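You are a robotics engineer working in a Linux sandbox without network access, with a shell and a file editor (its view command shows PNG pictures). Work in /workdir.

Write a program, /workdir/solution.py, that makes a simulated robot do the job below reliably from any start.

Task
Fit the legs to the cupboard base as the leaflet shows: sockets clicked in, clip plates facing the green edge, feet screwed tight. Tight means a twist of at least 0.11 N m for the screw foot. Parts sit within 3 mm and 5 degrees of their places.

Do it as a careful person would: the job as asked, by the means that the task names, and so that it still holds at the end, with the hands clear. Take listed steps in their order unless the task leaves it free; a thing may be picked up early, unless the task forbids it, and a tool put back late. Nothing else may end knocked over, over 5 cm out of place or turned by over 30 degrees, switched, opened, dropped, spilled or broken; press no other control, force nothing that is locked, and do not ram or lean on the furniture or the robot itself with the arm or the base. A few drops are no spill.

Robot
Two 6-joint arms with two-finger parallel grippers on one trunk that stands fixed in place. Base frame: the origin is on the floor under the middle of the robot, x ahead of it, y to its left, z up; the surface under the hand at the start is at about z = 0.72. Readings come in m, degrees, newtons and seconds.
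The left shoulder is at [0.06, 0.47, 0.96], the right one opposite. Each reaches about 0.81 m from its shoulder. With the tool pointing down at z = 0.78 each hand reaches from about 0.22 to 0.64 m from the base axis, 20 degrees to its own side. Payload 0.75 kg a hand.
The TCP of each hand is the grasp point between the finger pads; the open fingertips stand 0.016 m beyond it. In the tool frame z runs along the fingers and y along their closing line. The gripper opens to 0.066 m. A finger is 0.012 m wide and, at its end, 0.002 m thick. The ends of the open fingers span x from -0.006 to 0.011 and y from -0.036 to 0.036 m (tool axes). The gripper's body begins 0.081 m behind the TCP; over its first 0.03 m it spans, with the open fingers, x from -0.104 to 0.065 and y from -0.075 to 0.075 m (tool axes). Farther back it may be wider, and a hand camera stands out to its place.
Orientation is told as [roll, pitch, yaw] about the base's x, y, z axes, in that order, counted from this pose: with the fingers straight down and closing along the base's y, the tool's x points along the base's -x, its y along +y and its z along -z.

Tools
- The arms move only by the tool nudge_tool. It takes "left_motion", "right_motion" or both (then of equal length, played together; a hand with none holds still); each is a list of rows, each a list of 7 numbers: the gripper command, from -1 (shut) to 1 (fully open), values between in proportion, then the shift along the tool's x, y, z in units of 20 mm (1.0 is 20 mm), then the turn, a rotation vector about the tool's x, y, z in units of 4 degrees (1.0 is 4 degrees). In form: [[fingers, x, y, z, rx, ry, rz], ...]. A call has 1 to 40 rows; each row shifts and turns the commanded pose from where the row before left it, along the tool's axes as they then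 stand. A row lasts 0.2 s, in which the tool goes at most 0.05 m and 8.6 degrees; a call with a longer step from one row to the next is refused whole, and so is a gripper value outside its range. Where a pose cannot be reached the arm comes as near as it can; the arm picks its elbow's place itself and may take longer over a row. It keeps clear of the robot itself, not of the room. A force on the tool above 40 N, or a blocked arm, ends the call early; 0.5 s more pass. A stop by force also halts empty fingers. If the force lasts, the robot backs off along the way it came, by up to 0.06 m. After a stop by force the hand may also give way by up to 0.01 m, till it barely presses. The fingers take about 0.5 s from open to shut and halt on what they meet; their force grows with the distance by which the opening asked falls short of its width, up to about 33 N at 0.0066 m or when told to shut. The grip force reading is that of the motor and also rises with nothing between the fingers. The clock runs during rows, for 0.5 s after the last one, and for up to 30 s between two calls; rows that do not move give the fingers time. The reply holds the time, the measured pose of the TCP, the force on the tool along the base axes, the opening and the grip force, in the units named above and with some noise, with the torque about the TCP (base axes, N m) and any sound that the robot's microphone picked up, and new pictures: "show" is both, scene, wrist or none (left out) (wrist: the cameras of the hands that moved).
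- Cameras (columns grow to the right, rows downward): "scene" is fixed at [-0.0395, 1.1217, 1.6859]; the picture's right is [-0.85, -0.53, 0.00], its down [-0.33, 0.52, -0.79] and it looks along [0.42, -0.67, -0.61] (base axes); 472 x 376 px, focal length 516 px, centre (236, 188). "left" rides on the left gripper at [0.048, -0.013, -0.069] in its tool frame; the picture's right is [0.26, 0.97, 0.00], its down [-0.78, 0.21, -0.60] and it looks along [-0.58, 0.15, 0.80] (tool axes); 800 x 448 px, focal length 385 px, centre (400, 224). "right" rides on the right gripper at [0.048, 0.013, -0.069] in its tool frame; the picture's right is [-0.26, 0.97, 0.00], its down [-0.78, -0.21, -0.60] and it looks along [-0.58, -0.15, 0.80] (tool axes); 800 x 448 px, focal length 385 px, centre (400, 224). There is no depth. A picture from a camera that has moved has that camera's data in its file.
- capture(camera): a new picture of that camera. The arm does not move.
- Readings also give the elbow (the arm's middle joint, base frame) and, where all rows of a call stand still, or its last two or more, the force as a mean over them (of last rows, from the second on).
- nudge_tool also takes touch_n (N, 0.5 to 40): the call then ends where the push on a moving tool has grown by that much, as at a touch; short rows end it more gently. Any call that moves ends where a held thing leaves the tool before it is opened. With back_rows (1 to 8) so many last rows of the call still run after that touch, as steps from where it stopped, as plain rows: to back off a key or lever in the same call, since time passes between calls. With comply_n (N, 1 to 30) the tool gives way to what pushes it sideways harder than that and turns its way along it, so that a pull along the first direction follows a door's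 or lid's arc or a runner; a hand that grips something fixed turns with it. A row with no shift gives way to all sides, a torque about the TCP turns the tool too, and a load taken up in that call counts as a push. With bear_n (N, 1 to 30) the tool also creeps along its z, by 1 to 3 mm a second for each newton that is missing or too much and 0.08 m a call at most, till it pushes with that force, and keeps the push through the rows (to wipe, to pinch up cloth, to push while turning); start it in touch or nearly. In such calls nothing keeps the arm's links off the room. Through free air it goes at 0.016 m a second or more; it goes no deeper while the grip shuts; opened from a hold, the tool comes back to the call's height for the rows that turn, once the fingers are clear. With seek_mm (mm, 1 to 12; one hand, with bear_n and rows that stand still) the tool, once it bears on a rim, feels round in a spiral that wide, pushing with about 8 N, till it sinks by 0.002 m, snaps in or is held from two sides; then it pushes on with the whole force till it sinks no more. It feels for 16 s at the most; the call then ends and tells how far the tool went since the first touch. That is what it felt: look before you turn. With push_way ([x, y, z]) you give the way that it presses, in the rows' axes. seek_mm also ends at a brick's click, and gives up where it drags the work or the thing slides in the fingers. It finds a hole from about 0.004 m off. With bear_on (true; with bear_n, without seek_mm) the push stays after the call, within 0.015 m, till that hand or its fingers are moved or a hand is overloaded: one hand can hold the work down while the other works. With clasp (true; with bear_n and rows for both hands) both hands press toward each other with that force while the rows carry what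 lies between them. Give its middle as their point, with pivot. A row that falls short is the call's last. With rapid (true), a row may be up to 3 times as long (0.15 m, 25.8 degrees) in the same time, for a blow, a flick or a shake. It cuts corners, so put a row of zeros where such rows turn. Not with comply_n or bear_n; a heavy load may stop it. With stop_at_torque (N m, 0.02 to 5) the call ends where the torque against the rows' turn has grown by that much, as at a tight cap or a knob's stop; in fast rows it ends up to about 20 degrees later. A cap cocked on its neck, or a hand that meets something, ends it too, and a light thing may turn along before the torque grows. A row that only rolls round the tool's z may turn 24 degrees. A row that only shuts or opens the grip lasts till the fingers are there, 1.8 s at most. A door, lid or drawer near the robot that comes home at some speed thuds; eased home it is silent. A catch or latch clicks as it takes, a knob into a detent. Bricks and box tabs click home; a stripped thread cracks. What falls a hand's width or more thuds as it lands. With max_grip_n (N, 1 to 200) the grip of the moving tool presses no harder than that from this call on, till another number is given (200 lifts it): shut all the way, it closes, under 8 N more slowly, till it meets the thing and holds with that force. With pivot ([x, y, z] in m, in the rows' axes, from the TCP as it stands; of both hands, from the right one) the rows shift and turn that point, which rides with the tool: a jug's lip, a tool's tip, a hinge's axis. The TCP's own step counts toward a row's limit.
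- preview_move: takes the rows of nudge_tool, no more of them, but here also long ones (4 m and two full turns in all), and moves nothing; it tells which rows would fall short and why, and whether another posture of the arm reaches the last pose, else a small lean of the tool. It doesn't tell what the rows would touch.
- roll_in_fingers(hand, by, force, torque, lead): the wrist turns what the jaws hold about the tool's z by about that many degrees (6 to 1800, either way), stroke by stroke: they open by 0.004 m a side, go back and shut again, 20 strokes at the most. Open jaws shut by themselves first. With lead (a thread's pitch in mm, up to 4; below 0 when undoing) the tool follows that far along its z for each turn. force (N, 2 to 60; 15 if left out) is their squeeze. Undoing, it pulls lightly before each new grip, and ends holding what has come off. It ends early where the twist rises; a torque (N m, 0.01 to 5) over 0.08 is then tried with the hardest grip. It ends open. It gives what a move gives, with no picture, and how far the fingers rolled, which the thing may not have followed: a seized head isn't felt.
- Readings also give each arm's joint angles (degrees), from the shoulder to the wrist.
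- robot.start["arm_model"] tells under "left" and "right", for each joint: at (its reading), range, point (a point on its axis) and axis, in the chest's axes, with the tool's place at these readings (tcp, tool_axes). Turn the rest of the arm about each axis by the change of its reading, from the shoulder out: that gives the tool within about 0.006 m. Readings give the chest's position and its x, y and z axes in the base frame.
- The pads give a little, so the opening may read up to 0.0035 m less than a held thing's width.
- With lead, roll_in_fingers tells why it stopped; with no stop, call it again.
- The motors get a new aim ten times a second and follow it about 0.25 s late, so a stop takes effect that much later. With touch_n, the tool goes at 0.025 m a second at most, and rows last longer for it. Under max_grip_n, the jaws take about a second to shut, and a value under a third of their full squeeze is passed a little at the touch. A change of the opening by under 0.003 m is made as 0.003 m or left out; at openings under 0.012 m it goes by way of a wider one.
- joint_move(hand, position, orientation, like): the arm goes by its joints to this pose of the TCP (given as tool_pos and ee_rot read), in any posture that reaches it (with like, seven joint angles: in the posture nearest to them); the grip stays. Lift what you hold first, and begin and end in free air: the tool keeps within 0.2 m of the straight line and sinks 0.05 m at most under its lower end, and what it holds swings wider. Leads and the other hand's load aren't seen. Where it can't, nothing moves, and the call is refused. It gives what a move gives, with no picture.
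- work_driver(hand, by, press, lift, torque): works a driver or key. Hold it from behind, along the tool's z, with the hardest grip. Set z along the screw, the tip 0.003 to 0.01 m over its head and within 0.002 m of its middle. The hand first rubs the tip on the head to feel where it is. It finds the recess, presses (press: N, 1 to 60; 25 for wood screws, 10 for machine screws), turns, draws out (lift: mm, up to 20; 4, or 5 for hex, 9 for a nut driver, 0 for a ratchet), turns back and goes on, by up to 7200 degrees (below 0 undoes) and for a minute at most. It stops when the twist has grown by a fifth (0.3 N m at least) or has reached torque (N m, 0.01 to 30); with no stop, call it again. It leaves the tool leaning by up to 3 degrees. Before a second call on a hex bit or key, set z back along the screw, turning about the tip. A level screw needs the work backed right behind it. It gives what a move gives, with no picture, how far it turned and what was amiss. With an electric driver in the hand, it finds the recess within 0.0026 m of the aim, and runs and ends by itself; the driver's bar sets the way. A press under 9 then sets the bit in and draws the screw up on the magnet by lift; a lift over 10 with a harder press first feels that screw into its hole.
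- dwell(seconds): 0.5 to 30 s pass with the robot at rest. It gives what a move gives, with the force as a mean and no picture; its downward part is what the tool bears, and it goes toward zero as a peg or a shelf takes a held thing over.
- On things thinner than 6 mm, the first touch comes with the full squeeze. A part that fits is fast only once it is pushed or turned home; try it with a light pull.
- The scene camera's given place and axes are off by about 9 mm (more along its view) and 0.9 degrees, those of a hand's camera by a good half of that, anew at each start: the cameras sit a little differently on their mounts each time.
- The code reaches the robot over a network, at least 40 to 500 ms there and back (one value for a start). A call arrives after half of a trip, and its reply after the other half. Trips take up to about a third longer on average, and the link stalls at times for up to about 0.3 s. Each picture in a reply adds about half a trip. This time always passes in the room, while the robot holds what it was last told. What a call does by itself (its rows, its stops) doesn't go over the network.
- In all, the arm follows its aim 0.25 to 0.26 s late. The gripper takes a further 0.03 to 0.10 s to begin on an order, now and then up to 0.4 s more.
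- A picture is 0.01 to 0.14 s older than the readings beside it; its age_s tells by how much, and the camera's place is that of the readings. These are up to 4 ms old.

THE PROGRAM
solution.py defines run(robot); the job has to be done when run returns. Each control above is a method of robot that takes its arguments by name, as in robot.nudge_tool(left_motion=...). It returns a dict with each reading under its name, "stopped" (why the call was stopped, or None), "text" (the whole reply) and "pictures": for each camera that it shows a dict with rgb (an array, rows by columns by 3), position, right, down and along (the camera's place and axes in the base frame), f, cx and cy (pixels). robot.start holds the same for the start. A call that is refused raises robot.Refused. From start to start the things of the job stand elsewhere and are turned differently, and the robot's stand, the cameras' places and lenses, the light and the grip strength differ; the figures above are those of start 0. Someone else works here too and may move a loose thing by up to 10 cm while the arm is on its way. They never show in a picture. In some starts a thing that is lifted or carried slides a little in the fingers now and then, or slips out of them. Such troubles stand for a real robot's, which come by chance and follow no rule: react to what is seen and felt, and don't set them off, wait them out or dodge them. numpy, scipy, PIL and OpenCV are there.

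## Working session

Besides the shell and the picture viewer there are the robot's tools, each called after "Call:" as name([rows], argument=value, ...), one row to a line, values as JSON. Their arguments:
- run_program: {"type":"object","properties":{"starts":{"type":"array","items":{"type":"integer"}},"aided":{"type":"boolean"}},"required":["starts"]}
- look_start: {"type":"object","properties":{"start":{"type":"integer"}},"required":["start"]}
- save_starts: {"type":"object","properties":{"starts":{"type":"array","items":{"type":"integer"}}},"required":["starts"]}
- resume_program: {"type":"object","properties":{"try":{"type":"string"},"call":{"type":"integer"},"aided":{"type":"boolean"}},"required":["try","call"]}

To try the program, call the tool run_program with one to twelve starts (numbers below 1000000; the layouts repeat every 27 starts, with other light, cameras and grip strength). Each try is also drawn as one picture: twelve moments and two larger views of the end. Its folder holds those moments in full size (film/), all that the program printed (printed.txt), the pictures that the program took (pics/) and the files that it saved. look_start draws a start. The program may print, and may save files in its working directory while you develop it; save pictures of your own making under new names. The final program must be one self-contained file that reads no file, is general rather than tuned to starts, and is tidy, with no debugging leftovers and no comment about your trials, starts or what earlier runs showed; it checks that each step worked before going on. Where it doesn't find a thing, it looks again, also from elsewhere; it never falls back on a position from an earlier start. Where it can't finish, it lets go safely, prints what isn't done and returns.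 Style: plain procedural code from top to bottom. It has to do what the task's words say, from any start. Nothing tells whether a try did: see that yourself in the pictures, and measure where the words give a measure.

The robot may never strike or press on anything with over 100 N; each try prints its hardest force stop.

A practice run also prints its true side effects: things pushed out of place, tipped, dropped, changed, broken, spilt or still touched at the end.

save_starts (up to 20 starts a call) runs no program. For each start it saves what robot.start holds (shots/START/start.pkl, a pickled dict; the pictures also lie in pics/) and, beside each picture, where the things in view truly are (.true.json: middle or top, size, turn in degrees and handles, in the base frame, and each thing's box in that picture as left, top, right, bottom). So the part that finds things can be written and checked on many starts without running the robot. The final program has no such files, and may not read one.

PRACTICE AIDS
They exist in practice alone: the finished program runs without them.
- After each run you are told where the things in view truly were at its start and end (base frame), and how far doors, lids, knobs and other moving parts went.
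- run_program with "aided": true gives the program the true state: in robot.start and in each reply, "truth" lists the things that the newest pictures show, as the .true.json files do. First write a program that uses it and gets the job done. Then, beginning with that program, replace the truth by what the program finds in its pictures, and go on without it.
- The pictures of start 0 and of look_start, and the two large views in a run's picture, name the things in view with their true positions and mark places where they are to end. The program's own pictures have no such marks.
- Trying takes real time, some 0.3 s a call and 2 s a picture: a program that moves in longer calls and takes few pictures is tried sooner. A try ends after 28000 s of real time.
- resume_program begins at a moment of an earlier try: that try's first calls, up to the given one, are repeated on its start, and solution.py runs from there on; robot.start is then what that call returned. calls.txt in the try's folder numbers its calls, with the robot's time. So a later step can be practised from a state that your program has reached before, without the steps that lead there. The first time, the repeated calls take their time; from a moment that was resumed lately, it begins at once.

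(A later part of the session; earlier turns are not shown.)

```bash
cd /workdir; cat src/i_screw.py src/j_run.py; cat dev/sm.sh
```

```text
# ---------------------------------------------------------------- screwing the feet

SCREWED_Z = PANEL_Z + 0.066
PITCH = 0.003
FOOT_RIM = 0.0425
RUNNING_PRESS, TIGHTENING_PRESS = 8, 21


def stroke_tool(centre, toward, tilt):
    return shift(*centre) @ aimed(toward, tilt) @ shift(*-PAD)


def plan_strokes(job, part):
    """The hand, its tilt and its headings, 5 degrees apart, for the longest clockwise stroke round a foot."""
    maps, points = terrain(job, part), hand_points(FULL_OPENING)
    low = np.r_[HOLES[part["leg"]][:2], SCREWED_Z + FOOT_RIM]
    plans = []
    for hand, tilt in product(HANDS, np.arange(0, 71, 5) * DEG):
        arm = job[hand]
        toward, headings = heading(low - arm["model"][6:9]), []
        for way in (1, -1):
            for turn in np.arange(0, 91, 5) * DEG * way:
                tools = [stroke_tool(low + (0, 0, up), toward + turn, tilt) for up in (0, 0.012)]
                if max(strain(joints_for(arm["model"], tool)) for tool in tools) > 7 or crowding(maps, moved(tools[0], points)) > 2:
                    break
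                headings.append(toward + turn)
        plans.append((len(headings) - tilt / (10 * DEG), hand, tilt, sorted(set(headings), reverse=True)))
    return max(plans, key=lambda plan: plan[0])[1:]


def stroke(job, arm, tools, press):
    """Grip the foot, turn it along the tool poses while pressing it down, and come back with open fingers."""
    if length(miss_of(arm, tools[0])) > 0.008:
        follow(job, arm, straight(arm, tools[0]), stride=0.008)
    settle(job, arm, tools[0], within=1.5 * MM, tries=2)
    set_fingers(job, arm, 0)
    path = [in_reach(arm, tool) for tool in tools]
    turned = (0.042 < arm["opening"] < 0.054
              and drive(job, arm, aims_along(arm, path, 0.02, resting_error(arm, path[0], SHOULDER_DOWN), (0, 0, -press))[0])
              and 0.042 < arm["opening"] < 0.054)
    ease(job, arm)
    set_fingers(job, arm, FULL_OPENING)
    restate_aim(job, arm)
    return turned and follow(job, arm, path[-2::-2] + path[:1], show="wrist")


def screw_in(job, part):
    """Turn a foot down its thread, watching it sink. It is tight when it is down and further strokes sink it no more:
    then its tube has spun in the socket, which under the harder press takes more twist than the foot needs."""
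    hand, tilt, headings = plan_strokes(job, part)
    if len(headings) < 4:
        return
    arm, span, heights = job[hand], headings[0] - headings[-1], []
    arm["grip"] = 1.0
    still = int(np.ceil(230 * DEG / span))
    over = stroke_tool(moved(part["pose"], (0, 0, FOOT_RIM + 0.03)), headings[0], tilt)
    going, unseen = travel(job, arm, in_reach(arm, over), show="wrist"), 0
    for _ in range(int(2400 * DEG / span)):
        unseen = 0 if going and sight_resting(job, [fresh_view(job, arm)], part) else unseen + 1
        if not going or unseen > 3:
            break
        high = part["pose"][2, 3] - SCREWED_Z
        if high < 5 * MM or heights:
            heights.append(np.nan if unseen else high)
        if len(heights) > still and high < 3 * MM and any(abs(before - heights[-1]) < 0.7 * MM for before in heights[:-still]):
            part["fast"] = True
            break
        rim = moved(part["pose"], (0, 0, FOOT_RIM))
        rim[:2] = (rim[:2] + HOLES[part["leg"]][:2]) / 2
        tools = [stroke_tool(rim - (0, 0, PITCH * (headings[0] - toward) / (2 * np.pi)), toward, tilt) for toward in headings]
        going = stroke(job, arm, tools, TIGHTENING_PRESS if heights else RUNNING_PRESS)
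    draw_back(job, arm, FULL_OPENING)
    find_again(job, arm, part)


# ---------------------------------------------------------------- the job

LEGS = ("back right", "back left", "front right", "front left")


def get_bearings(job):
    """Find the panel with both cameras, then the parts."""
    views = []
    for hand in HANDS[::-1]:
        seen = find_panel(job, job[hand])
        if not seen:
            return False
        views += seen
    search(job, views=views)
    return True


def is_home(part):
    """Whether a part was last seen at its place on its leg, and has been made fast there."""
    if part is None:
        return False
    kind, T = part["kind"], part["pose"]
    high = T[2, 3] - (SCREWED_Z if kind == "foot" else PANEL_Z + SEATS[kind][0])
    if kind == "socket":
        return part["fast"]
    if kind == "clip":
        return high < 3.5 * MM and abs(wrapped(heading(T[:3, 0]) - np.pi)) < 2.5 * DEG
    return high < 3.5 * MM if kind == "tube" else part["fast"] and high < 2.5 * MM


def fit_one(job, kind, leg):
    for _ in range(14):
        part = on_leg(job, kind, leg)
        if is_home(part):
            return True
        if part is None:
            bring(job, kind, leg)
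        elif kind == "foot":
            screw_in(job, part)
        else:
            put_right(job, part)
    return is_home(on_leg(job, kind, leg))


def check_clip(job, leg):
    """The screwing may have turned a clip: look at it once more, and set it right."""
    find_again(job, job[HANDS[int(HOLES[leg][1] < 0)]], on_leg(job, "clip", leg))
    return fit_one(job, "clip", leg)


def run(robot):
    job = {"robot": robot, "reply": robot.start, "parts": [], **{hand: new_arm(robot.start, hand) for hand in HANDS}}
    try:
        if not get_bearings(job):
            print("The panel was not found.")
        elif all(fit_one(job, kind, leg) for kind, leg in STEPS):
            for leg in (2, 3):
                check_clip(job, leg)
    except robot.Refused as refusal:
        print("A move was refused:", refusal)
    for hand in HANDS:
        if job[hand]["part"]:
            set_aside(job, job[hand])
        park(job, job[hand])
    undone = [f"{kind} on the {LEGS[leg]} leg" for kind, leg in STEPS if not is_home(on_leg(job, kind, leg))]
    print("Not done: " + ", ".join(undone) if undone else "All four legs are fitted.")
#!/bin/bash
# summary of a run: sm.sh run [from-pattern] [to-pattern]
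sed -n "/${2:-STEP}/,/${3:-ZZZ}/p" /workdir/runs/$1/say.txt | grep -E "see |PLAN|SEARCH|FOUND|snap|GAVE|reach|STROKES|STEP|Error|thud|left the|stopped|crack" | sed -E 's/ +/ /g; s/sight_resting<//; s/<bring//; s/ leg None//; s/hover_over<//; s/ yaw [-0-9.]+ err/ err/; s/ cpu [0-9.]+//' | cut -c1-${4:-190}
```

```bash
cd /workdir; grep -nE "STEP|PLAN|SEARCH|FOUND|FAILED|GAVE|force|blocked" runs/019_start5/say.txt | cut -c1-200 | head -80
```

```text
19:SEARCH get_bearings None
35:  see sight_resting<detect_on_legs<search socket leg 0 FAILED worth -0.90 29/480 moved [ 0.7 -0.6 12.7  1.9  2.  -0.1] lean 2.8 TRUE [110 205 761] tilt 0 yaw -90.0 err [ -13.3 -293.6   18.7]
36:  see sight_resting<detect_on_legs<search socket leg 1 FAILED worth -0.89 15/165 moved [-0.  -0.  -5.7  0.  -0.1 -0.1] lean 0.1 TRUE [110 205 761] tilt 0 yaw -90.0 err [ -14.  -117.     0.3]
37:  see sight_resting<detect_on_legs<search socket leg 2 FAILED worth -0.99 17/722 moved [ 0.1 -0.2  6.3  0.4  0.1  0.4] lean 0.4 TRUE [ 25 205 761] tilt 0 yaw -90.0 err [-120.9 -293.2   12.3]
38:  see sight_resting<detect_on_legs<search socket leg 3 FAILED worth -0.98 1/282 moved [ 0.  0. -4. -0. -0.  0.] lean 0.0 TRUE [ 25 205 761] tilt 0 yaw -90.0 err [-121. -117.    2.]
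39:FOUND True c[-163 -262  747]0 f[  25 -205  762]1 c[-216  107  729]1 f[  25 -290  763]1 f[ 109 -205  763]1 s[111 290 760]0 f[ 109 -290  763]1 s[110 205 760]0 s[ 26 205 760]1 s[ 25 290 761]1 t[-123  
40:STEP socket 0
42:PLAN socket [ 96. -88.] cpu 1.9 left cost 4.8 tilt 30 from [110.7 290.1 760.1] relay [-40.  50.]
63:PLAN socket [ 96. -88.] cpu 0.2 right cost -2.7 tilt 20 from [-37.4  48.4 776.8] relay None
92:STEP socket 1
94:PLAN socket [96. 88.] cpu 1.3 left cost 13.5 tilt 35 from [110.2 205.  760.3] relay [-40.  50.]
112:PLAN socket [96. 88.] cpu 0.2 right cost 7.2 tilt 55 from [-37.6  51.7 776.8] relay None
139:STEP socket 2
141:PLAN socket [-96. -88.] cpu 1.8 left cost 5.0 tilt 30 from [ 25.5 204.9 760.5] relay [-40.  50.]
160:PLAN socket [-96. -88.] cpu 0.3 right cost -2.9 tilt 10 from [-37.   49.7 776.7] relay None
195:STEP socket 3
197:PLAN socket [-96.  88.] cpu 0.3 left cost 0.1 tilt 10 from [ 25.1 290.  760.6] relay None
225:STEP tube 0
227:PLAN tube [ 96.7 -88. ] cpu 0.3 right cost 0.7 tilt 15 from [-190.9  -23.2  762.5] relay None
246:PLAN tube [ 96.7 -88. ] cpu 0.3 right cost -0.7 tilt 20 from [-89.3  -1.6 798. ] relay None
269:STEP tube 1
271:PLAN tube [94.9 87.2] cpu 0.3 right cost 3.8 tilt 50 from [-71.9 200.9 780.6] relay None
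295:STEP tube 2
297:PLAN tube [-96.1 -88.1] cpu 0.3 left cost 8.4 tilt 55 from [-67.  340.6 779.6] relay None
326:STEP tube 3
328:PLAN tube [-95.8  88.1] cpu 0.3 left cost 0.1 tilt 10 from [-123.1  289.7  781.1] relay None
352:STEP clip 2
354:PLAN clip [-96.6 -87.3] cpu 0.1 right cost 0.1 tilt 0 from [-216.   106.6  729. ] relay None
365:SEARCH bring [-215.7  107.6  875.7]
374:  see sight_resting<detect_on_legs<search clip leg 2 FAILED worth 0.10 8/83 moved [-1.3  0.   2.1 -0.2 -1.4  1.1] lean 1.5 TRUE [-157 -263  751] tilt 0 yaw 81.0 err [ 52.6 175.7  52.1] dyaw -170
375:  see sight_resting<detect_on_legs<search clip leg 3 FAILED worth 0.10 11/115 moved [-0.2  0.9 -5.5 -1.5 -0.3  1.8] lean 1.5 TRUE [-175  117  745] tilt 57 yaw 1.0 err [ 71.9 -28.7  50.5] dyaw -89
376:FOUND True c[-162 -264  747]0 f[  25 -205  762]1 f[  25 -290  763]1 f[ 109 -205  763]1 f[ 109 -290  763]1 c[-172  122  742]56
377:PLAN clip [-96.6 -87.3] cpu 0.1 right cost 1.3 tilt 0 from [-162.  -263.9  747.3] relay None
402:STEP clip 3
404:PLAN clip [-96.4  87.4] cpu 1.0 NONE
405:SEARCH bring None
422:FOUND True f[  25 -205  763]1 f[  25 -290  763]2 f[ 110 -205  762]2 f[ 111 -289  762]1 c[-171  122  742]56
423:PLAN clip [-96.4  87.4] cpu 1.0 NONE
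424:SEARCH bring None
441:FOUND True f[  26 -205  762]1 f[  25 -290  763]2 f[ 111 -205  762]1 f[ 111 -289  762]1 c[-171  122  742]56
442:PLAN clip [-96.4  87.4] cpu 1.1 NONE
443:SEARCH bring None
460:FOUND True f[  27 -205  762]1 f[  25 -290  763]2 f[ 111 -205  762]1 f[ 111 -289  762]1 c[-171  122  742]56
461:PLAN clip [-96.4  87.4] cpu 1.1 NONE
462:SEARCH bring None
479:FOUND True f[  26 -205  762]1 f[  25 -290  763]2 f[ 111 -205  762]1 f[ 111 -290  762]1 c[-171  122  742]57
480:PLAN clip [-96.4  87.4] cpu 1.1 NONE
481:SEARCH bring None
498:FOUND True f[  26 -205  762]1 f[  26 -290  763]2 f[ 111 -205  763]1 f[ 111 -289  762]2 c[-171  122  742]57
499:PLAN clip [-96.4  87.4] cpu 1.1 NONE
500:SEARCH bring None
517:FOUND True f[  26 -205  762]1 f[  25 -290  763]2 f[ 110 -205  763]1 f[ 111 -289  762]2 c[-171  122  742]56
518:PLAN clip [-96.4  87.4] cpu 1.1 NONE
519:SEARCH bring None
536:FOUND True f[  26 -205  762]1 f[  25 -290  763]2 f[ 111 -205  762]1 f[ 110 -290  762]1 c[-171  122  742]56
537:PLAN clip [-96.4  87.4] cpu 1.0 NONE
538:SEARCH bring None
555:FOUND True f[  26 -205  762]1 f[  26 -290  762]2 f[ 110 -205  762]2 f[ 111 -289  762]2 c[-171  122  742]57
556:PLAN clip [-96.4  87.4] cpu 1.1 NONE
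557:SEARCH bring None
574:FOUND True f[  26 -205  763]1 f[  26 -290  763]2 f[ 110 -205  762]2 f[ 111 -289  762]2 c[-171  122  741]57
575:PLAN clip [-96.4  87.4] cpu 1.0 NONE
576:SEARCH bring None
593:FOUND True f[  25 -205  763]1 f[  26 -290  762]1 f[ 111 -205  762]1 f[ 111 -290  762]2 c[-171  122  742]56
594:PLAN clip [-96.4  87.4] cpu 1.1 NONE
595:SEARCH bring None
612:FOUND True f[  26 -205  762]1 f[  26 -290  762]1 f[ 111 -205  762]1 f[ 111 -290  762]2 c[-171  122  743]57
613:PLAN clip [-96.4  87.4] cpu 1.0 NONE
614:SEARCH bring None
631:FOUND True f[  25 -205  763]2 f[  25 -290  763]2 f[ 110 -205  762]1 f[ 110 -289  762]2 c[-171  122  742]56
632:PLAN clip [-96.4  87.4] cpu 1.1 NONE
633:SEARCH bring None
650:FOUND True f[  25 -205  763]2 f[  26 -290  762]2 f[ 110 -205  763]2 f[ 111 -290  762]2 c[-171  121  742]56
651:PLAN clip [-96.4  87.4] cpu 1.1 NONE
652:SEARCH bring None
669:FOUND True f[  25 -205  763]2 f[  26 -290  762]2 f[ 110 -205  762]2 f[ 111 -289  762]2 c[-171  122  742]57
670:GAVE UP clip 3
```

```bash
cd /workdir; for s in 0 2 3 4 18; do echo == $s; grep -E "STEP|state|PLAN|SEARCH|FAILED|GAVE|force|blocked|thud|left the|STROKES" runs/019_start$s/say.txt | grep -v restate | sed -E 's/ +/ /g' | awk '/^STEP/{s=$0; getline; printf "\n%s@%s:", s, $2; next} /^PLAN/{printf " P(%s t%s%s)", $(NF>12?8:2), "", ($NF=="None"?"":" relay"); next} {printf " [%s]", substr($0,1,170)}'; echo; done
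```

```text
== 0
 [SEARCH get_bearings None] [ see sight_resting<detect_on_legs<search socket leg 0 FAILED worth -0.96 10/229 moved [-0.1 -0.1 -2.6 0.2 -0.2 -0.3] lean 0.3 TRUE [110 205 761] tilt 0 yaw -90.0 err [ -1] [ see sight_resting<detect_on_legs<search socket leg 1 FAILED worth -0.75 49/482 moved [ 0.8 0.3 12.8 -1. 2. 0.6] lean 2.3 TRUE [110 205 761] tilt 0 yaw -90.0 err [ -13.2 ] [ see sight_resting<detect_on_legs<search socket leg 2 FAILED worth -0.99 2/449 moved [ 0. 0. -0. -0. 0. 0.] lean 0.0 TRUE [ 25 205 761] tilt 0 yaw -90.0 err [-121. -293. ] [ see sight_resting<detect_on_legs<search socket leg 3 FAILED worth -0.97 2/435 moved [-0. -0.1 -1.9 0.1 0. 0.1] lean 0.1 TRUE [ 25 205 761] tilt 0 yaw -90.0 err [-121. -1]
STEP socket 0@33: P(left t)
STEP socket 1@75: P(cost t) P(cost t)
STEP socket 2@107: P(cost t)
STEP socket 3@124: P(cost t)
STEP tube 0@141: P(left t)
STEP tube 1@167: P(cost t)
STEP tube 2@184: P(cost t)
STEP tube 3@200: P(cost t)
STEP clip 2@217: P(cost t) [ see sight_resting<take_hold<put_right clip leg 2 FAILED worth 0.33 62/187 moved [-1.1 2.8 3.7 -2.8 -1.1 0.5] lean 1.8 TRUE [-102 -88 801] tilt 0 yaw -90.0 err [ 0.8 0.4 ]
STEP clip 3@242: P(cost t relay) P(cost t)
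STEP foot 0@274: P(right t) [STROKES 0 left tilt 50 span 60]
STEP foot 1@442: P(cost t relay) P(cost t) [STROKES 1 left tilt 40 span 130]
STEP foot 2@561: P(cost t) [STROKES 2 left tilt 5 span 180]
STEP foot 3@643: P(cost t relay) P(cost t) [STROKES 3 left tilt 0 span 180]
STEP clip 2@749:
STEP clip 3@752:
== 2
 [SEARCH get_bearings None] [ see sight_resting<detect_on_legs<search socket leg 0 FAILED worth -0.95 31/546 moved [ 0.8 -0.6 11.8 1.7 2.7 -0. ] lean 3.2 TRUE [110 205 761] tilt 0 yaw -90.0 err [ -13] [ see sight_resting<detect_on_legs<search socket leg 1 FAILED worth -0.86 39/469 moved [ 0.6 -0.1 13.6 0. 1.7 0.6] lean 1.7 TRUE [110 205 761] tilt 0 yaw -90.0 err [ -13.4] [ see sight_resting<detect_on_legs<search socket leg 2 FAILED worth -0.99 8/790 moved [ 0.1 -0.4 7. 1. 0.3 0.2] lean 1.0 TRUE [ 25 205 761] tilt 0 yaw -90.0 err [-120.9 -2] [ see sight_resting<detect_on_legs<search socket leg 3 FAILED worth -1.00 1/264 moved [-0. -0. -4.6 -0.1 -0. -0.1] lean 0.1 TRUE [ 25 205 761] tilt 0 yaw -90.0 err [-121. ]
STEP socket 0@33: P(left t relay) P(right t)
STEP socket 1@70: P(cost t)
STEP socket 2@98: P(cost t)
STEP socket 3@119: P(cost t)
STEP tube 0@137: P(right t)
STEP tube 1@155: P(cost t)
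STEP tube 2@176: P(cost t)
STEP tube 3@196: P(cost t)
STEP clip 2@215: P(cost t)
STEP clip 3@239: P(cost t)
STEP foot 0@259: P(right t) [STROKES 0 right tilt 50 span 90] [#339 ease<stroke<screw_in r t701 n6 [ 64.6 -86.8 777.6] q [ 46 71 32 -40 61 73] F [-1 -2 1] w0.0 stopped in row 1 (right hand): the held thing left the tool; the commande] [STROKES 0 right tilt 50 span 90]
STEP foot 1@420: P(cost t relay) P(cost t) [STROKES 1 left tilt 50 span 100]
STEP foot 2@577: P(cost t) [STROKES 2 right tilt 0 span 180]
STEP foot 3@658: P(cost t) [STROKES 3 left tilt 0 span 180]
STEP clip 2@750:
STEP clip 3@762: [ see sight_resting<let_go<put_right clip leg 3 FAILED worth 0.07 4/6 moved [-0.6 0.2 0.1 -0.3 -0.7 0.8] lean 1.1 TRUE [-103 89 801] tilt 0 yaw -90.0 err [ 0.4 -0.3 0.1] d]
== 3
 [SEARCH get_bearings None] [ see sight_resting<detect_on_legs<search socket leg 0 FAILED worth -0.93 22/482 moved [ 0.6 -0.1 12.4 0.3 1.9 -0.3] lean 1.9 TRUE [110 205 761] tilt 0 yaw -90.0 err [ -13] [ see sight_resting<detect_on_legs<search socket leg 1 FAILED worth -0.90 19/179 moved [ 0. 0.1 -2.9 -0.2 -0.1 -0. ] lean 0.2 TRUE [110 205 761] tilt 0 yaw -90.0 err [ -14] [ see sight_resting<detect_on_legs<search socket leg 2 FAILED worth -0.77 6/318 moved [ 0. -0.1 -2.3 0.1 -0. -0.3] lean 0.1 TRUE [ 25 205 761] tilt 0 yaw -90.0 err [-121. ] [ see sight_resting<detect_on_legs<search socket leg 3 FAILED worth -0.98 2/471 moved [-0.1 -0. -1.8 0. -0.4 -0.1] lean 0.4 TRUE [ 25 205 761] tilt 0 yaw -90.0 err [-121.1]
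STEP socket 0@33: P(left t relay) P(right t)
STEP socket 1@72: P(cost t)
STEP socket 2@97: P(cost t)
STEP socket 3@122: P(cost t)
STEP tube 0@149: P(right t)
STEP tube 1@176: P(cost t)
STEP tube 2@197: P(cost t)
STEP tube 3@220: P(cost t)
STEP clip 2@237: P(cost t)
STEP clip 3@257: P(cost t relay) P(cost t)
STEP foot 0@302: P(right t) [STROKES 0 right tilt 45 span 110]
STEP foot 1@390: P(cost t) P(cost t relay) P(cost t) [STROKES 1 left tilt 50 span 70] [ see sight_resting<look_again<find_again foot leg 1 FAILED worth 0.37 51/116 moved [-1.4 -0.7 0.2 0.5 -0.9 -0.6] lean 0.9 TRUE [ 95 88 845] tilt 0 yaw -88.0 err [-0.1 -0.] [SEARCH find_again<screw_in [ 96.3 88.1 845.9]] [ see sight_resting<detect_on_legs<search foot leg 1 FAILED worth 0.56 164/279 moved [ 2.6 -1.4 -7.9 0.8 1.5 2. ] lean 1.7 TRUE [ 95 88 845] tilt 0 yaw -88.0 err [ 0.7 -0.] [ see sight_resting<detect_on_legs<search foot leg 3 FAILED worth -0.30 20/274 moved [-1. -2.2 -0. 1.3 -0.6 -0.7] lean 1.4 TRUE [ 95 88 845] tilt 0 yaw -88.0 err [-192.2 -] [STROKES 1 left tilt 50 span 70] [ see sight_resting<screw_in foot leg 1 FAILED worth 0.44 64/134 moved [ 4. 1.4 -2.7 -1. 2.8 1.8] lean 3.9 TRUE [ 96 88 845] tilt 0 yaw 60.0 err [ 3.6 0.7 -1.6]] [ see sight_resting<screw_in foot leg 1 FAILED worth 0.41 61/133 moved [ 3.7 1.4 -2.9 -1. 2.6 -0.3] lean 3.7 TRUE [ 96 88 845] tilt 0 yaw -12.0 err [ 3.3 0.7 -1.8]]
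STEP foot 2@654: P(cost t) [STROKES 2 right tilt 0 span 180]
STEP foot 3@734: P(cost t) [STROKES 3 left tilt 0 span 180] [#803 stroke<screw_in l t1840 n37 [-95.8 88.5 864.5] q [-47 54 39 -1 89 5] F [-7 6 -1] w48.1 stopped in row 22 (left hand): the force on the tool passed its limit at 40 N ] [STROKES 3 left tilt 0 span 180] [#822 stroke<screw_in l t1888 n38 [-94.9 86.8 863.1] q [-47 55 39 -1 89 -2] F [-4 6 0] w47.8 stopped in row 21 (left hand): the force on the tool passed its limit at 40 N ] [STROKES 3 left tilt 0 span 180] [#849 stroke<screw_in l t1963 n38 [-95. 87.9 866.2] q [-47 54 39 -1 89 9] F [ 2 -3 5] w48.1 stopped in row 24 (left hand): the force on the tool passed its limit at 40 N (] [STROKES 3 left tilt 0 span 180] [ see sight_resting<look_again<find_again foot leg 3 FAILED worth 0.38 49/106 moved [ 0.6 -0.4 -0.6 0.3 0.3 0.5] lean 0.5 TRUE [-97 89 845] tilt 0 yaw 50.0 err [ 1.5 -1.3 ] [SEARCH find_again<screw_in [-96. 88.1 845.2]] [STROKES 3 left tilt 0 span 180]
STEP clip 2@910:
STEP clip 3@924:
== 4
 [SEARCH get_bearings None] [ see sight_resting<detect_on_legs<search socket leg 0 FAILED worth -0.85 42/422 moved [ 0.7 -0.5 11.9 1.3 2. 0.1] lean 2.4 TRUE [110 205 761] tilt 0 yaw -90.0 err [ -13.3] [ see sight_resting<detect_on_legs<search socket leg 1 FAILED worth -0.88 23/180 moved [-0. 0. -2.7 -0.2 0.1 0.1] lean 0.2 TRUE [110 205 761] tilt 0 yaw -90.0 err [ -14. -] [ see sight_resting<detect_on_legs<search socket leg 2 FAILED worth -1.00 8/729 moved [-0.2 -0.8 8. 1.8 -0.5 0. ] lean 1.9 TRUE [ 25 205 761] tilt 0 yaw -90.0 err [-121.2 ] [ see sight_resting<detect_on_legs<search socket leg 3 FAILED worth -1.00 0/283 moved [ 0. 0. -4. 0. 0. 0.] lean 0.0 TRUE [ 25 205 761] tilt 0 yaw -90.0 err [-121. -117. 2]
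STEP socket 0@33: P(left t relay) P(right t)
STEP socket 1@68: P(cost t) P(cost t) [ see sight_resting<take_hold<put_right socket leg 1 FAILED worth 0.38 104/195 moved [-0. -0.4 -0.2 -0. 0.1 2.1] lean 1.7 TRUE [ 95 89 771] tilt 2 yaw 33.0 err [-3. 0.6 1.] [ see sight_resting<let_go<put_right socket leg 1 FAILED worth 0.44 103/186 moved [-0.9 0.1 6.9 -1.3 -5.8 1. ] lean 2.7 TRUE [ 95 90 771] tilt 4 yaw 36.0 err [-5.8 -0.2 2.] [ see sight_resting<look_again<find_again socket leg 1 FAILED worth 0.31 81/180 moved [ 1.4 0.4 6.5 0.8 2.6 -5.7] lean 8.8 TRUE [ 95 90 771] tilt 4 yaw 36.0 err [-3.4 0.2 ] [SEARCH find_again<let_go<put_right [ 90.1 89.7 766.9]]
STEP socket 2@188: P(cost t relay) P(cost t relay) P(cost t relay) P(cost t) P(cost t)
STEP socket 3@260: P(cost t)
STEP tube 0@282: P(right t)
STEP tube 1@296: P(cost t)
STEP tube 2@314: P(left t)
STEP tube 3@351: P(cost t relay) [#359 travel<hover_over<set_down r t688 n15 [-259.9 123.4 787.4] q [ 70 48 67 -15 63 80] F [-1 -3 0] w0.0 low [-199. 121.3 786.3] stopped in row 2 (right hand): the held t] [SEARCH bring [-241.5 122.8 787. ]] [ see sight_resting<detect_on_legs<search tube leg 3 FAILED worth -0.87 7/57 moved [ 0.9 0.8 -2.1 -1. 1.1 0.1] lean 1.5 TRUE [-238 133 736] tilt 90 yaw -93.0 err [142.6 -4] P(cost t relay) P(cost t)
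STEP clip 2@400: P(cost t) [ see sight_resting<look_again<find_again clip leg 2 FAILED worth 0.40 29/73 moved [-1. 4. -0. -3.8 -0.9 -2.6] lean 3.8 TRUE [-98 -88 803] tilt 4 yaw -85.0 err [-0.5 4.3 0] [SEARCH find_again<take_hold<put_right [-91.3 -87.1 799.6]]
STEP clip 3@478: P(cost t)
STEP foot 0@492: P(right t) [STROKES 0 right tilt 40 span 120] [ see sight_resting<screw_in foot leg 0 FAILED worth -0.09 43/163 moved [-1.4 -2.4 4.4 1.3 -0.7 0.2] lean 0.8 TRUE [ 97 -87 854] tilt 1 yaw 167.0 err [ 0. -1.6 6.8]] [ see sight_resting<screw_in foot leg 0 FAILED worth -0.08 41/160 moved [-0.9 -2.7 2.1 1.5 -0.5 -0.7] lean 1.0 TRUE [ 95 -88 852] tilt 0 yaw 46.0 err [ 2.5 -0.9 6.5]] [ see sight_resting<screw_in foot leg 0 FAILED worth -0.06 39/137 moved [ 1.2 3.1 3.1 -1.6 0.7 0.6] lean 2.5 TRUE [ 95 -88 851] tilt 0 yaw -73.0 err [4.6 4.9 8.5]] [ see sight_resting<screw_in foot leg 0 FAILED worth -0.04 36/141 moved [-1.5 2.6 -1.9 -1.5 -0.9 0.7] lean 2.1 TRUE [ 96 -88 850] tilt 0 yaw 168.0 err [0.8 4.5 4.6]] [STROKES 0 right tilt 40 span 120] [ see sight_resting<screw_in foot leg 0 FAILED worth -0.02 31/133 moved [ 2.1 2.9 5.9 -1.7 1.2 0.4] lean 2.6 TRUE [ 95 -88 849] tilt 0 yaw 47.0 err [4.8 4.7 8.4]] [ see sight_resting<screw_in foot leg 0 FAILED worth -0.02 29/104 moved [ 0.1 4.5 -3.1 -2.6 0.1 0.1] lean 3.2 TRUE [ 95 -87 849] tilt 0 yaw -73.0 err [ 2.8 5.3 -0.7]] [ see sight_resting<screw_in foot leg 0 FAILED worth 0.06 38/118 moved [-0.3 -1.2 -1.4 0.6 -0.2 -2.8] lean 0.2 TRUE [ 95 -88 848] tilt 0 yaw 167.0 err [2.4 0.6 2. ]] [ see sight_resting<screw_in foot leg 0 FAILED worth 0.02 37/107 moved [ 0.9 -0.2 -3.9 0. 0.5 -1. ] lean 0.9 TRUE [ 95 -88 847] tilt 0 yaw 47.0 err [3.6 1.6 0.5]] [STROKES 0 right tilt 40 span 120]
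STEP foot 1@640: P(cost t) [STROKES 1 left tilt 55 span 50]
STEP foot 2@839: P(cost t) [STROKES 2 right tilt 0 span 180]
STEP foot 3@922: P(cost t) [STROKES 3 left tilt 25 span 150]
STEP clip 2@1009:
STEP clip 3@1022:
== 18
 [SEARCH get_bearings None] [ see sight_resting<detect_on_legs<search socket leg 0 FAILED worth -0.86 40/554 moved [ 0.4 -0.1 12.3 0.2 0.8 -0.4] lean 0.8 TRUE [110 205 761] tilt 0 yaw -90.0 err [ -13] [ see sight_resting<detect_on_legs<search socket leg 1 FAILED worth -0.76 55/456 moved [ 0.8 0.2 13.9 -0.7 2. -0.2] lean 2.2 TRUE [110 205 761] tilt 0 yaw -90.0 err [ -13.] [ see sight_resting<detect_on_legs<search socket leg 2 FAILED worth -1.00 2/407 moved [ 0. 0.1 -1.3 -0.2 0.2 0. ] lean 0.3 TRUE [ 25 205 761] tilt 0 yaw -90.0 err [-121. -] [ see sight_resting<detect_on_legs<search socket leg 3 FAILED worth -1.00 1/307 moved [-0. 0.1 -3.2 -0.1 -0. 0.2] lean 0.2 TRUE [ 25 205 761] tilt 0 yaw -90.0 err [-121. -]
STEP socket 0@33: P(left t) P(left t)
STEP socket 1@81: P(cost t)
STEP socket 2@101: P(cost t)
STEP socket 3@122: P(cost t)
STEP tube 0@140: P(left t) P(left t)
STEP tube 1@171: P(cost t)
STEP tube 2@188: P(cost t)
STEP tube 3@204: P(cost t)
STEP clip 2@223: P(cost t)
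STEP clip 3@243: P(cost t)
STEP foot 0@270: P(right t) [ see sight_resting<take_hold<bring foot leg None FAILED worth 0.35 21/31 moved [ 1. -3. 2.6 -0. -0.6 1. ] lean 0.6 TRUE [ 25 -290 763] tilt 0 yaw -90.0 err [ 0.9 -2.8 2.6] P(right t) P(right t) [STROKES 0 left tilt 55 span 60] [ see sight_resting<screw_in foot leg 0 FAILED worth 0.42 74/167 moved [ 1.3 -1.2 -1.9 0.7 1. -1.8] lean 3.1 TRUE [ 96 -88 846] tilt 0 yaw -53.0 err [ 3.6 -0.9 -2.3]]
STEP foot 1@486: P(cost t relay) P(cost t) [STROKES 1 left tilt 40 span 130]
STEP foot 2@597: P(cost t) [STROKES 2 left tilt 10 span 170]
STEP foot 3@673: P(cost t relay) P(cost t) [STROKES 3 left tilt 0 span 180]
STEP clip 2@765:
STEP clip 3@778:
```

```bash
cd /workdir; sed -n 352,376p runs/019_start5/say.txt | cut -c1-330; grep -n "force\|FAILED" runs/019_start3/say.txt | tail -8 | cut -c1-420
```

```text
STEP clip 2
  state 272
PLAN clip [-96.6 -87.3] cpu 0.1 right cost 0.1 tilt 0 from [-216.   106.6  729. ] relay None
#273 travel<park<travel l t542 n22 [-282.2  550.2  978.2] q [  1 -27 131  -1  78   1] F [4 0 1] w52.2  
#274 travel<take_hold<bring r t548 n25 [-218.8  107.9  792.7] q [61 52 57  3 71 -3] F [-5 -9  1] w63.9  
  see sight_resting<take_hold<bring clip leg None ok worth 0.96 264/275 moved [-0.1 -0.   1.3  0.  -0.4  0.2] lean 0.6 TRUE [-219  101  733] tilt 0 yaw -24.0 err [ 0.3 -0.3  1.4] dyaw -0
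#275 take_hold<bring r t550 n4 [-214.1  105.9  769.4] q [61 54 58  2 68 -3] F [0 1 2] w63.9  
#276 take_hold<bring r t552 n6 [-214.9  105.2  734.4] q [61 57 58  2 64 -4] F [0 1 2] w63.9  
#277 settle<take_hold<bring r t553 n1 [-216.4  105.5  733.9] q [61 57 58  3 64 -3] F [-1 -2 -1] w63.9  
#278 set_fingers<take_hold<bring r t554 n1 [-216.8  105.9  735.4] q [61 57 58  3 65 -3] F [-2 -5  0] w39.8  
#279 carry_to<lift<bring r t556 n3 [-216.2  104.7  744.6] q [61 56 58  3 66 -3] F [ 5  8 -4] w39.8 low [-215.8  105.4  730.5]  
#280 carry_to<lift<bring r t557 n2 [-215.   104.4  755.8] q [61 56 57  2 68 -3] F [ 1 -1 -4] w39.8 low [-214.5  105.   741.7]  
#281 travel<hover_over<put_on_leg r t559 n19 [-216.1  106.8  880.8] q [61 48 48  2 85 -4] F [1 0 0] w0.0 low [-215.7  107.4  866.8] stopped in row 5 (right hand): the held thing left the tool; the commanded pose is now the measured one ['stopped in row 5 (right hand): the held thing left the tool; the commanded pose is now the m
SEARCH bring [-215.7  107.6  875.7]
#282 travel<park<travel r t565 n23 [-285.  -386.   973.8] q [ -1 -28 132   1  77  -1] F [5 0 2] w0.0  
#283 travel<look<looks_with l t569 n18 [-227.5  266.3  961.8] q [-52   9  97   6  75  52] F [-3  5 -1] w52.2  
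#284 travel<look<looks_with l t571 n8 [-348.2  262.7  912.5] q [-69  -7 127   9  46  -8] F [ 2 -6  0] w52.2  
#285 travel<look<looks_with l t574 n9 [-372.1  109.2  962.6] q [-78  23  76   6  82 -60] F [-2  8 -3] w52.2  
#286 travel<park<travel l t579 n22 [-280.7  549.9  975.7] q [  1 -26 131  -1  77   1] F [5 0 2] w52.2  
#287 travel<look<looks_with r t584 n17 [-228.1  -53.9  965.8] q [ 51  11  92   4  76 -49] F [-4 -5 -1] w0.0  
#288 travel<look<looks_with r t586 n8 [-346.   -52.4  915.6] q [ 68  -4 123   0  45   9] F [2 6 0] w0.0  
#289 travel<look<looks_with r t589 n9 [-375.4   94.6  965.8] q [77 27 69  3 84 61] F [-2 -9 -2] w0.0  
  see sight_resting<detect_on_legs<search clip leg 2 FAILED worth 0.10 8/83 moved [-1.3  0.   2.1 -0.2 -1.4  1.1] lean 1.5 TRUE [-157 -263  751] tilt 0 yaw 81.0 err [ 52.6 175.7  52.1] dyaw -170
  see sight_resting<detect_on_legs<search clip leg 3 FAILED worth 0.10 11/115 moved [-0.2  0.9 -5.5 -1.5 -0.3  1.8] lean 1.5 TRUE [-175  117  745] tilt 57 yaw 1.0 err [ 71.9 -28.7  50.5] dyaw -89
FOUND True c[-162 -264  747]0 f[  25 -205  762]1 f[  25 -290  763]1 f[ 109 -205  763]1 f[ 109 -290  763]1 c[-172  122  742]56
767:  see sight_resting<detect_on_legs<search foot leg 1 FAILED worth 0.56 164/279 moved [ 2.6 -1.4 -7.9  0.8  1.5  2. ] lean 1.7 TRUE [ 95  88 845] tilt 0 yaw -88.0 err [ 0.7 -0.3  1.1]
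768:  see sight_resting<detect_on_legs<search foot leg 3 FAILED worth -0.30 20/274 moved [-1.  -2.2 -0.   1.3 -0.6 -0.7] lean 1.4 TRUE [ 95  88 845] tilt 0 yaw -88.0 err [-192.2   -2.1    9. ]
817:  see sight_resting<screw_in foot leg 1 FAILED worth 0.44 64/134 moved [ 4.   1.4 -2.7 -1.   2.8  1.8] lean 3.9 TRUE [ 96  88 845] tilt 0 yaw 60.0 err [ 3.6  0.7 -1.6]
826:  see sight_resting<screw_in foot leg 1 FAILED worth 0.41 61/133 moved [ 3.7  1.4 -2.9 -1.   2.6 -0.3] lean 3.7 TRUE [ 96  88 845] tilt 0 yaw -12.0 err [ 3.3  0.7 -1.8]
1039:#803 stroke<screw_in l t1840 n37 [-95.8  88.5 864.5] q [-47  54  39  -1  89   5] F [-7  6 -1] w48.1 stopped in row 22 (left hand): the force on the tool passed its limit at 40 N (the readings are from after the stop); the commanded pose is now the measured one ['stops so far: 1, the hardest at 40 N', 'stopped in row 22 (left hand): the force on the tool passed its limit at 40 N (the readings are from after the s
1064:#822 stroke<screw_in l t1888 n38 [-94.9  86.8 863.1] q [-47  55  39  -1  89  -2] F [-4  6  0] w47.8 stopped in row 21 (left hand): the force on the tool passed its limit at 40 N (the readings are from after the stop); the commanded pose is now the measured one ['stops so far: 2, the hardest at 40 N', 'stopped in row 21 (left hand): the force on the tool passed its limit at 40 N (the readings are from after the s
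1099:#849 stroke<screw_in l t1963 n38 [-95.   87.9 866.2] q [-47  54  39  -1  89   9] F [ 2 -3  5] w48.1 stopped in row 24 (left hand): the force on the tool passed its limit at 40 N (the readings are from after the stop); the commanded pose is now the measured one ['stops so far: 3, the hardest at 40 N', 'stopped in row 24 (left hand): the force on the tool passed its limit at 40 N (the readings are from after the s
1138:  see sight_resting<look_again<find_again foot leg 3 FAILED worth 0.38 49/106 moved [ 0.6 -0.4 -0.6  0.3  0.3  0.5] lean 0.5 TRUE [-97  89 845] tilt 0 yaw 50.0 err [ 1.5 -1.3 -0.4]
```

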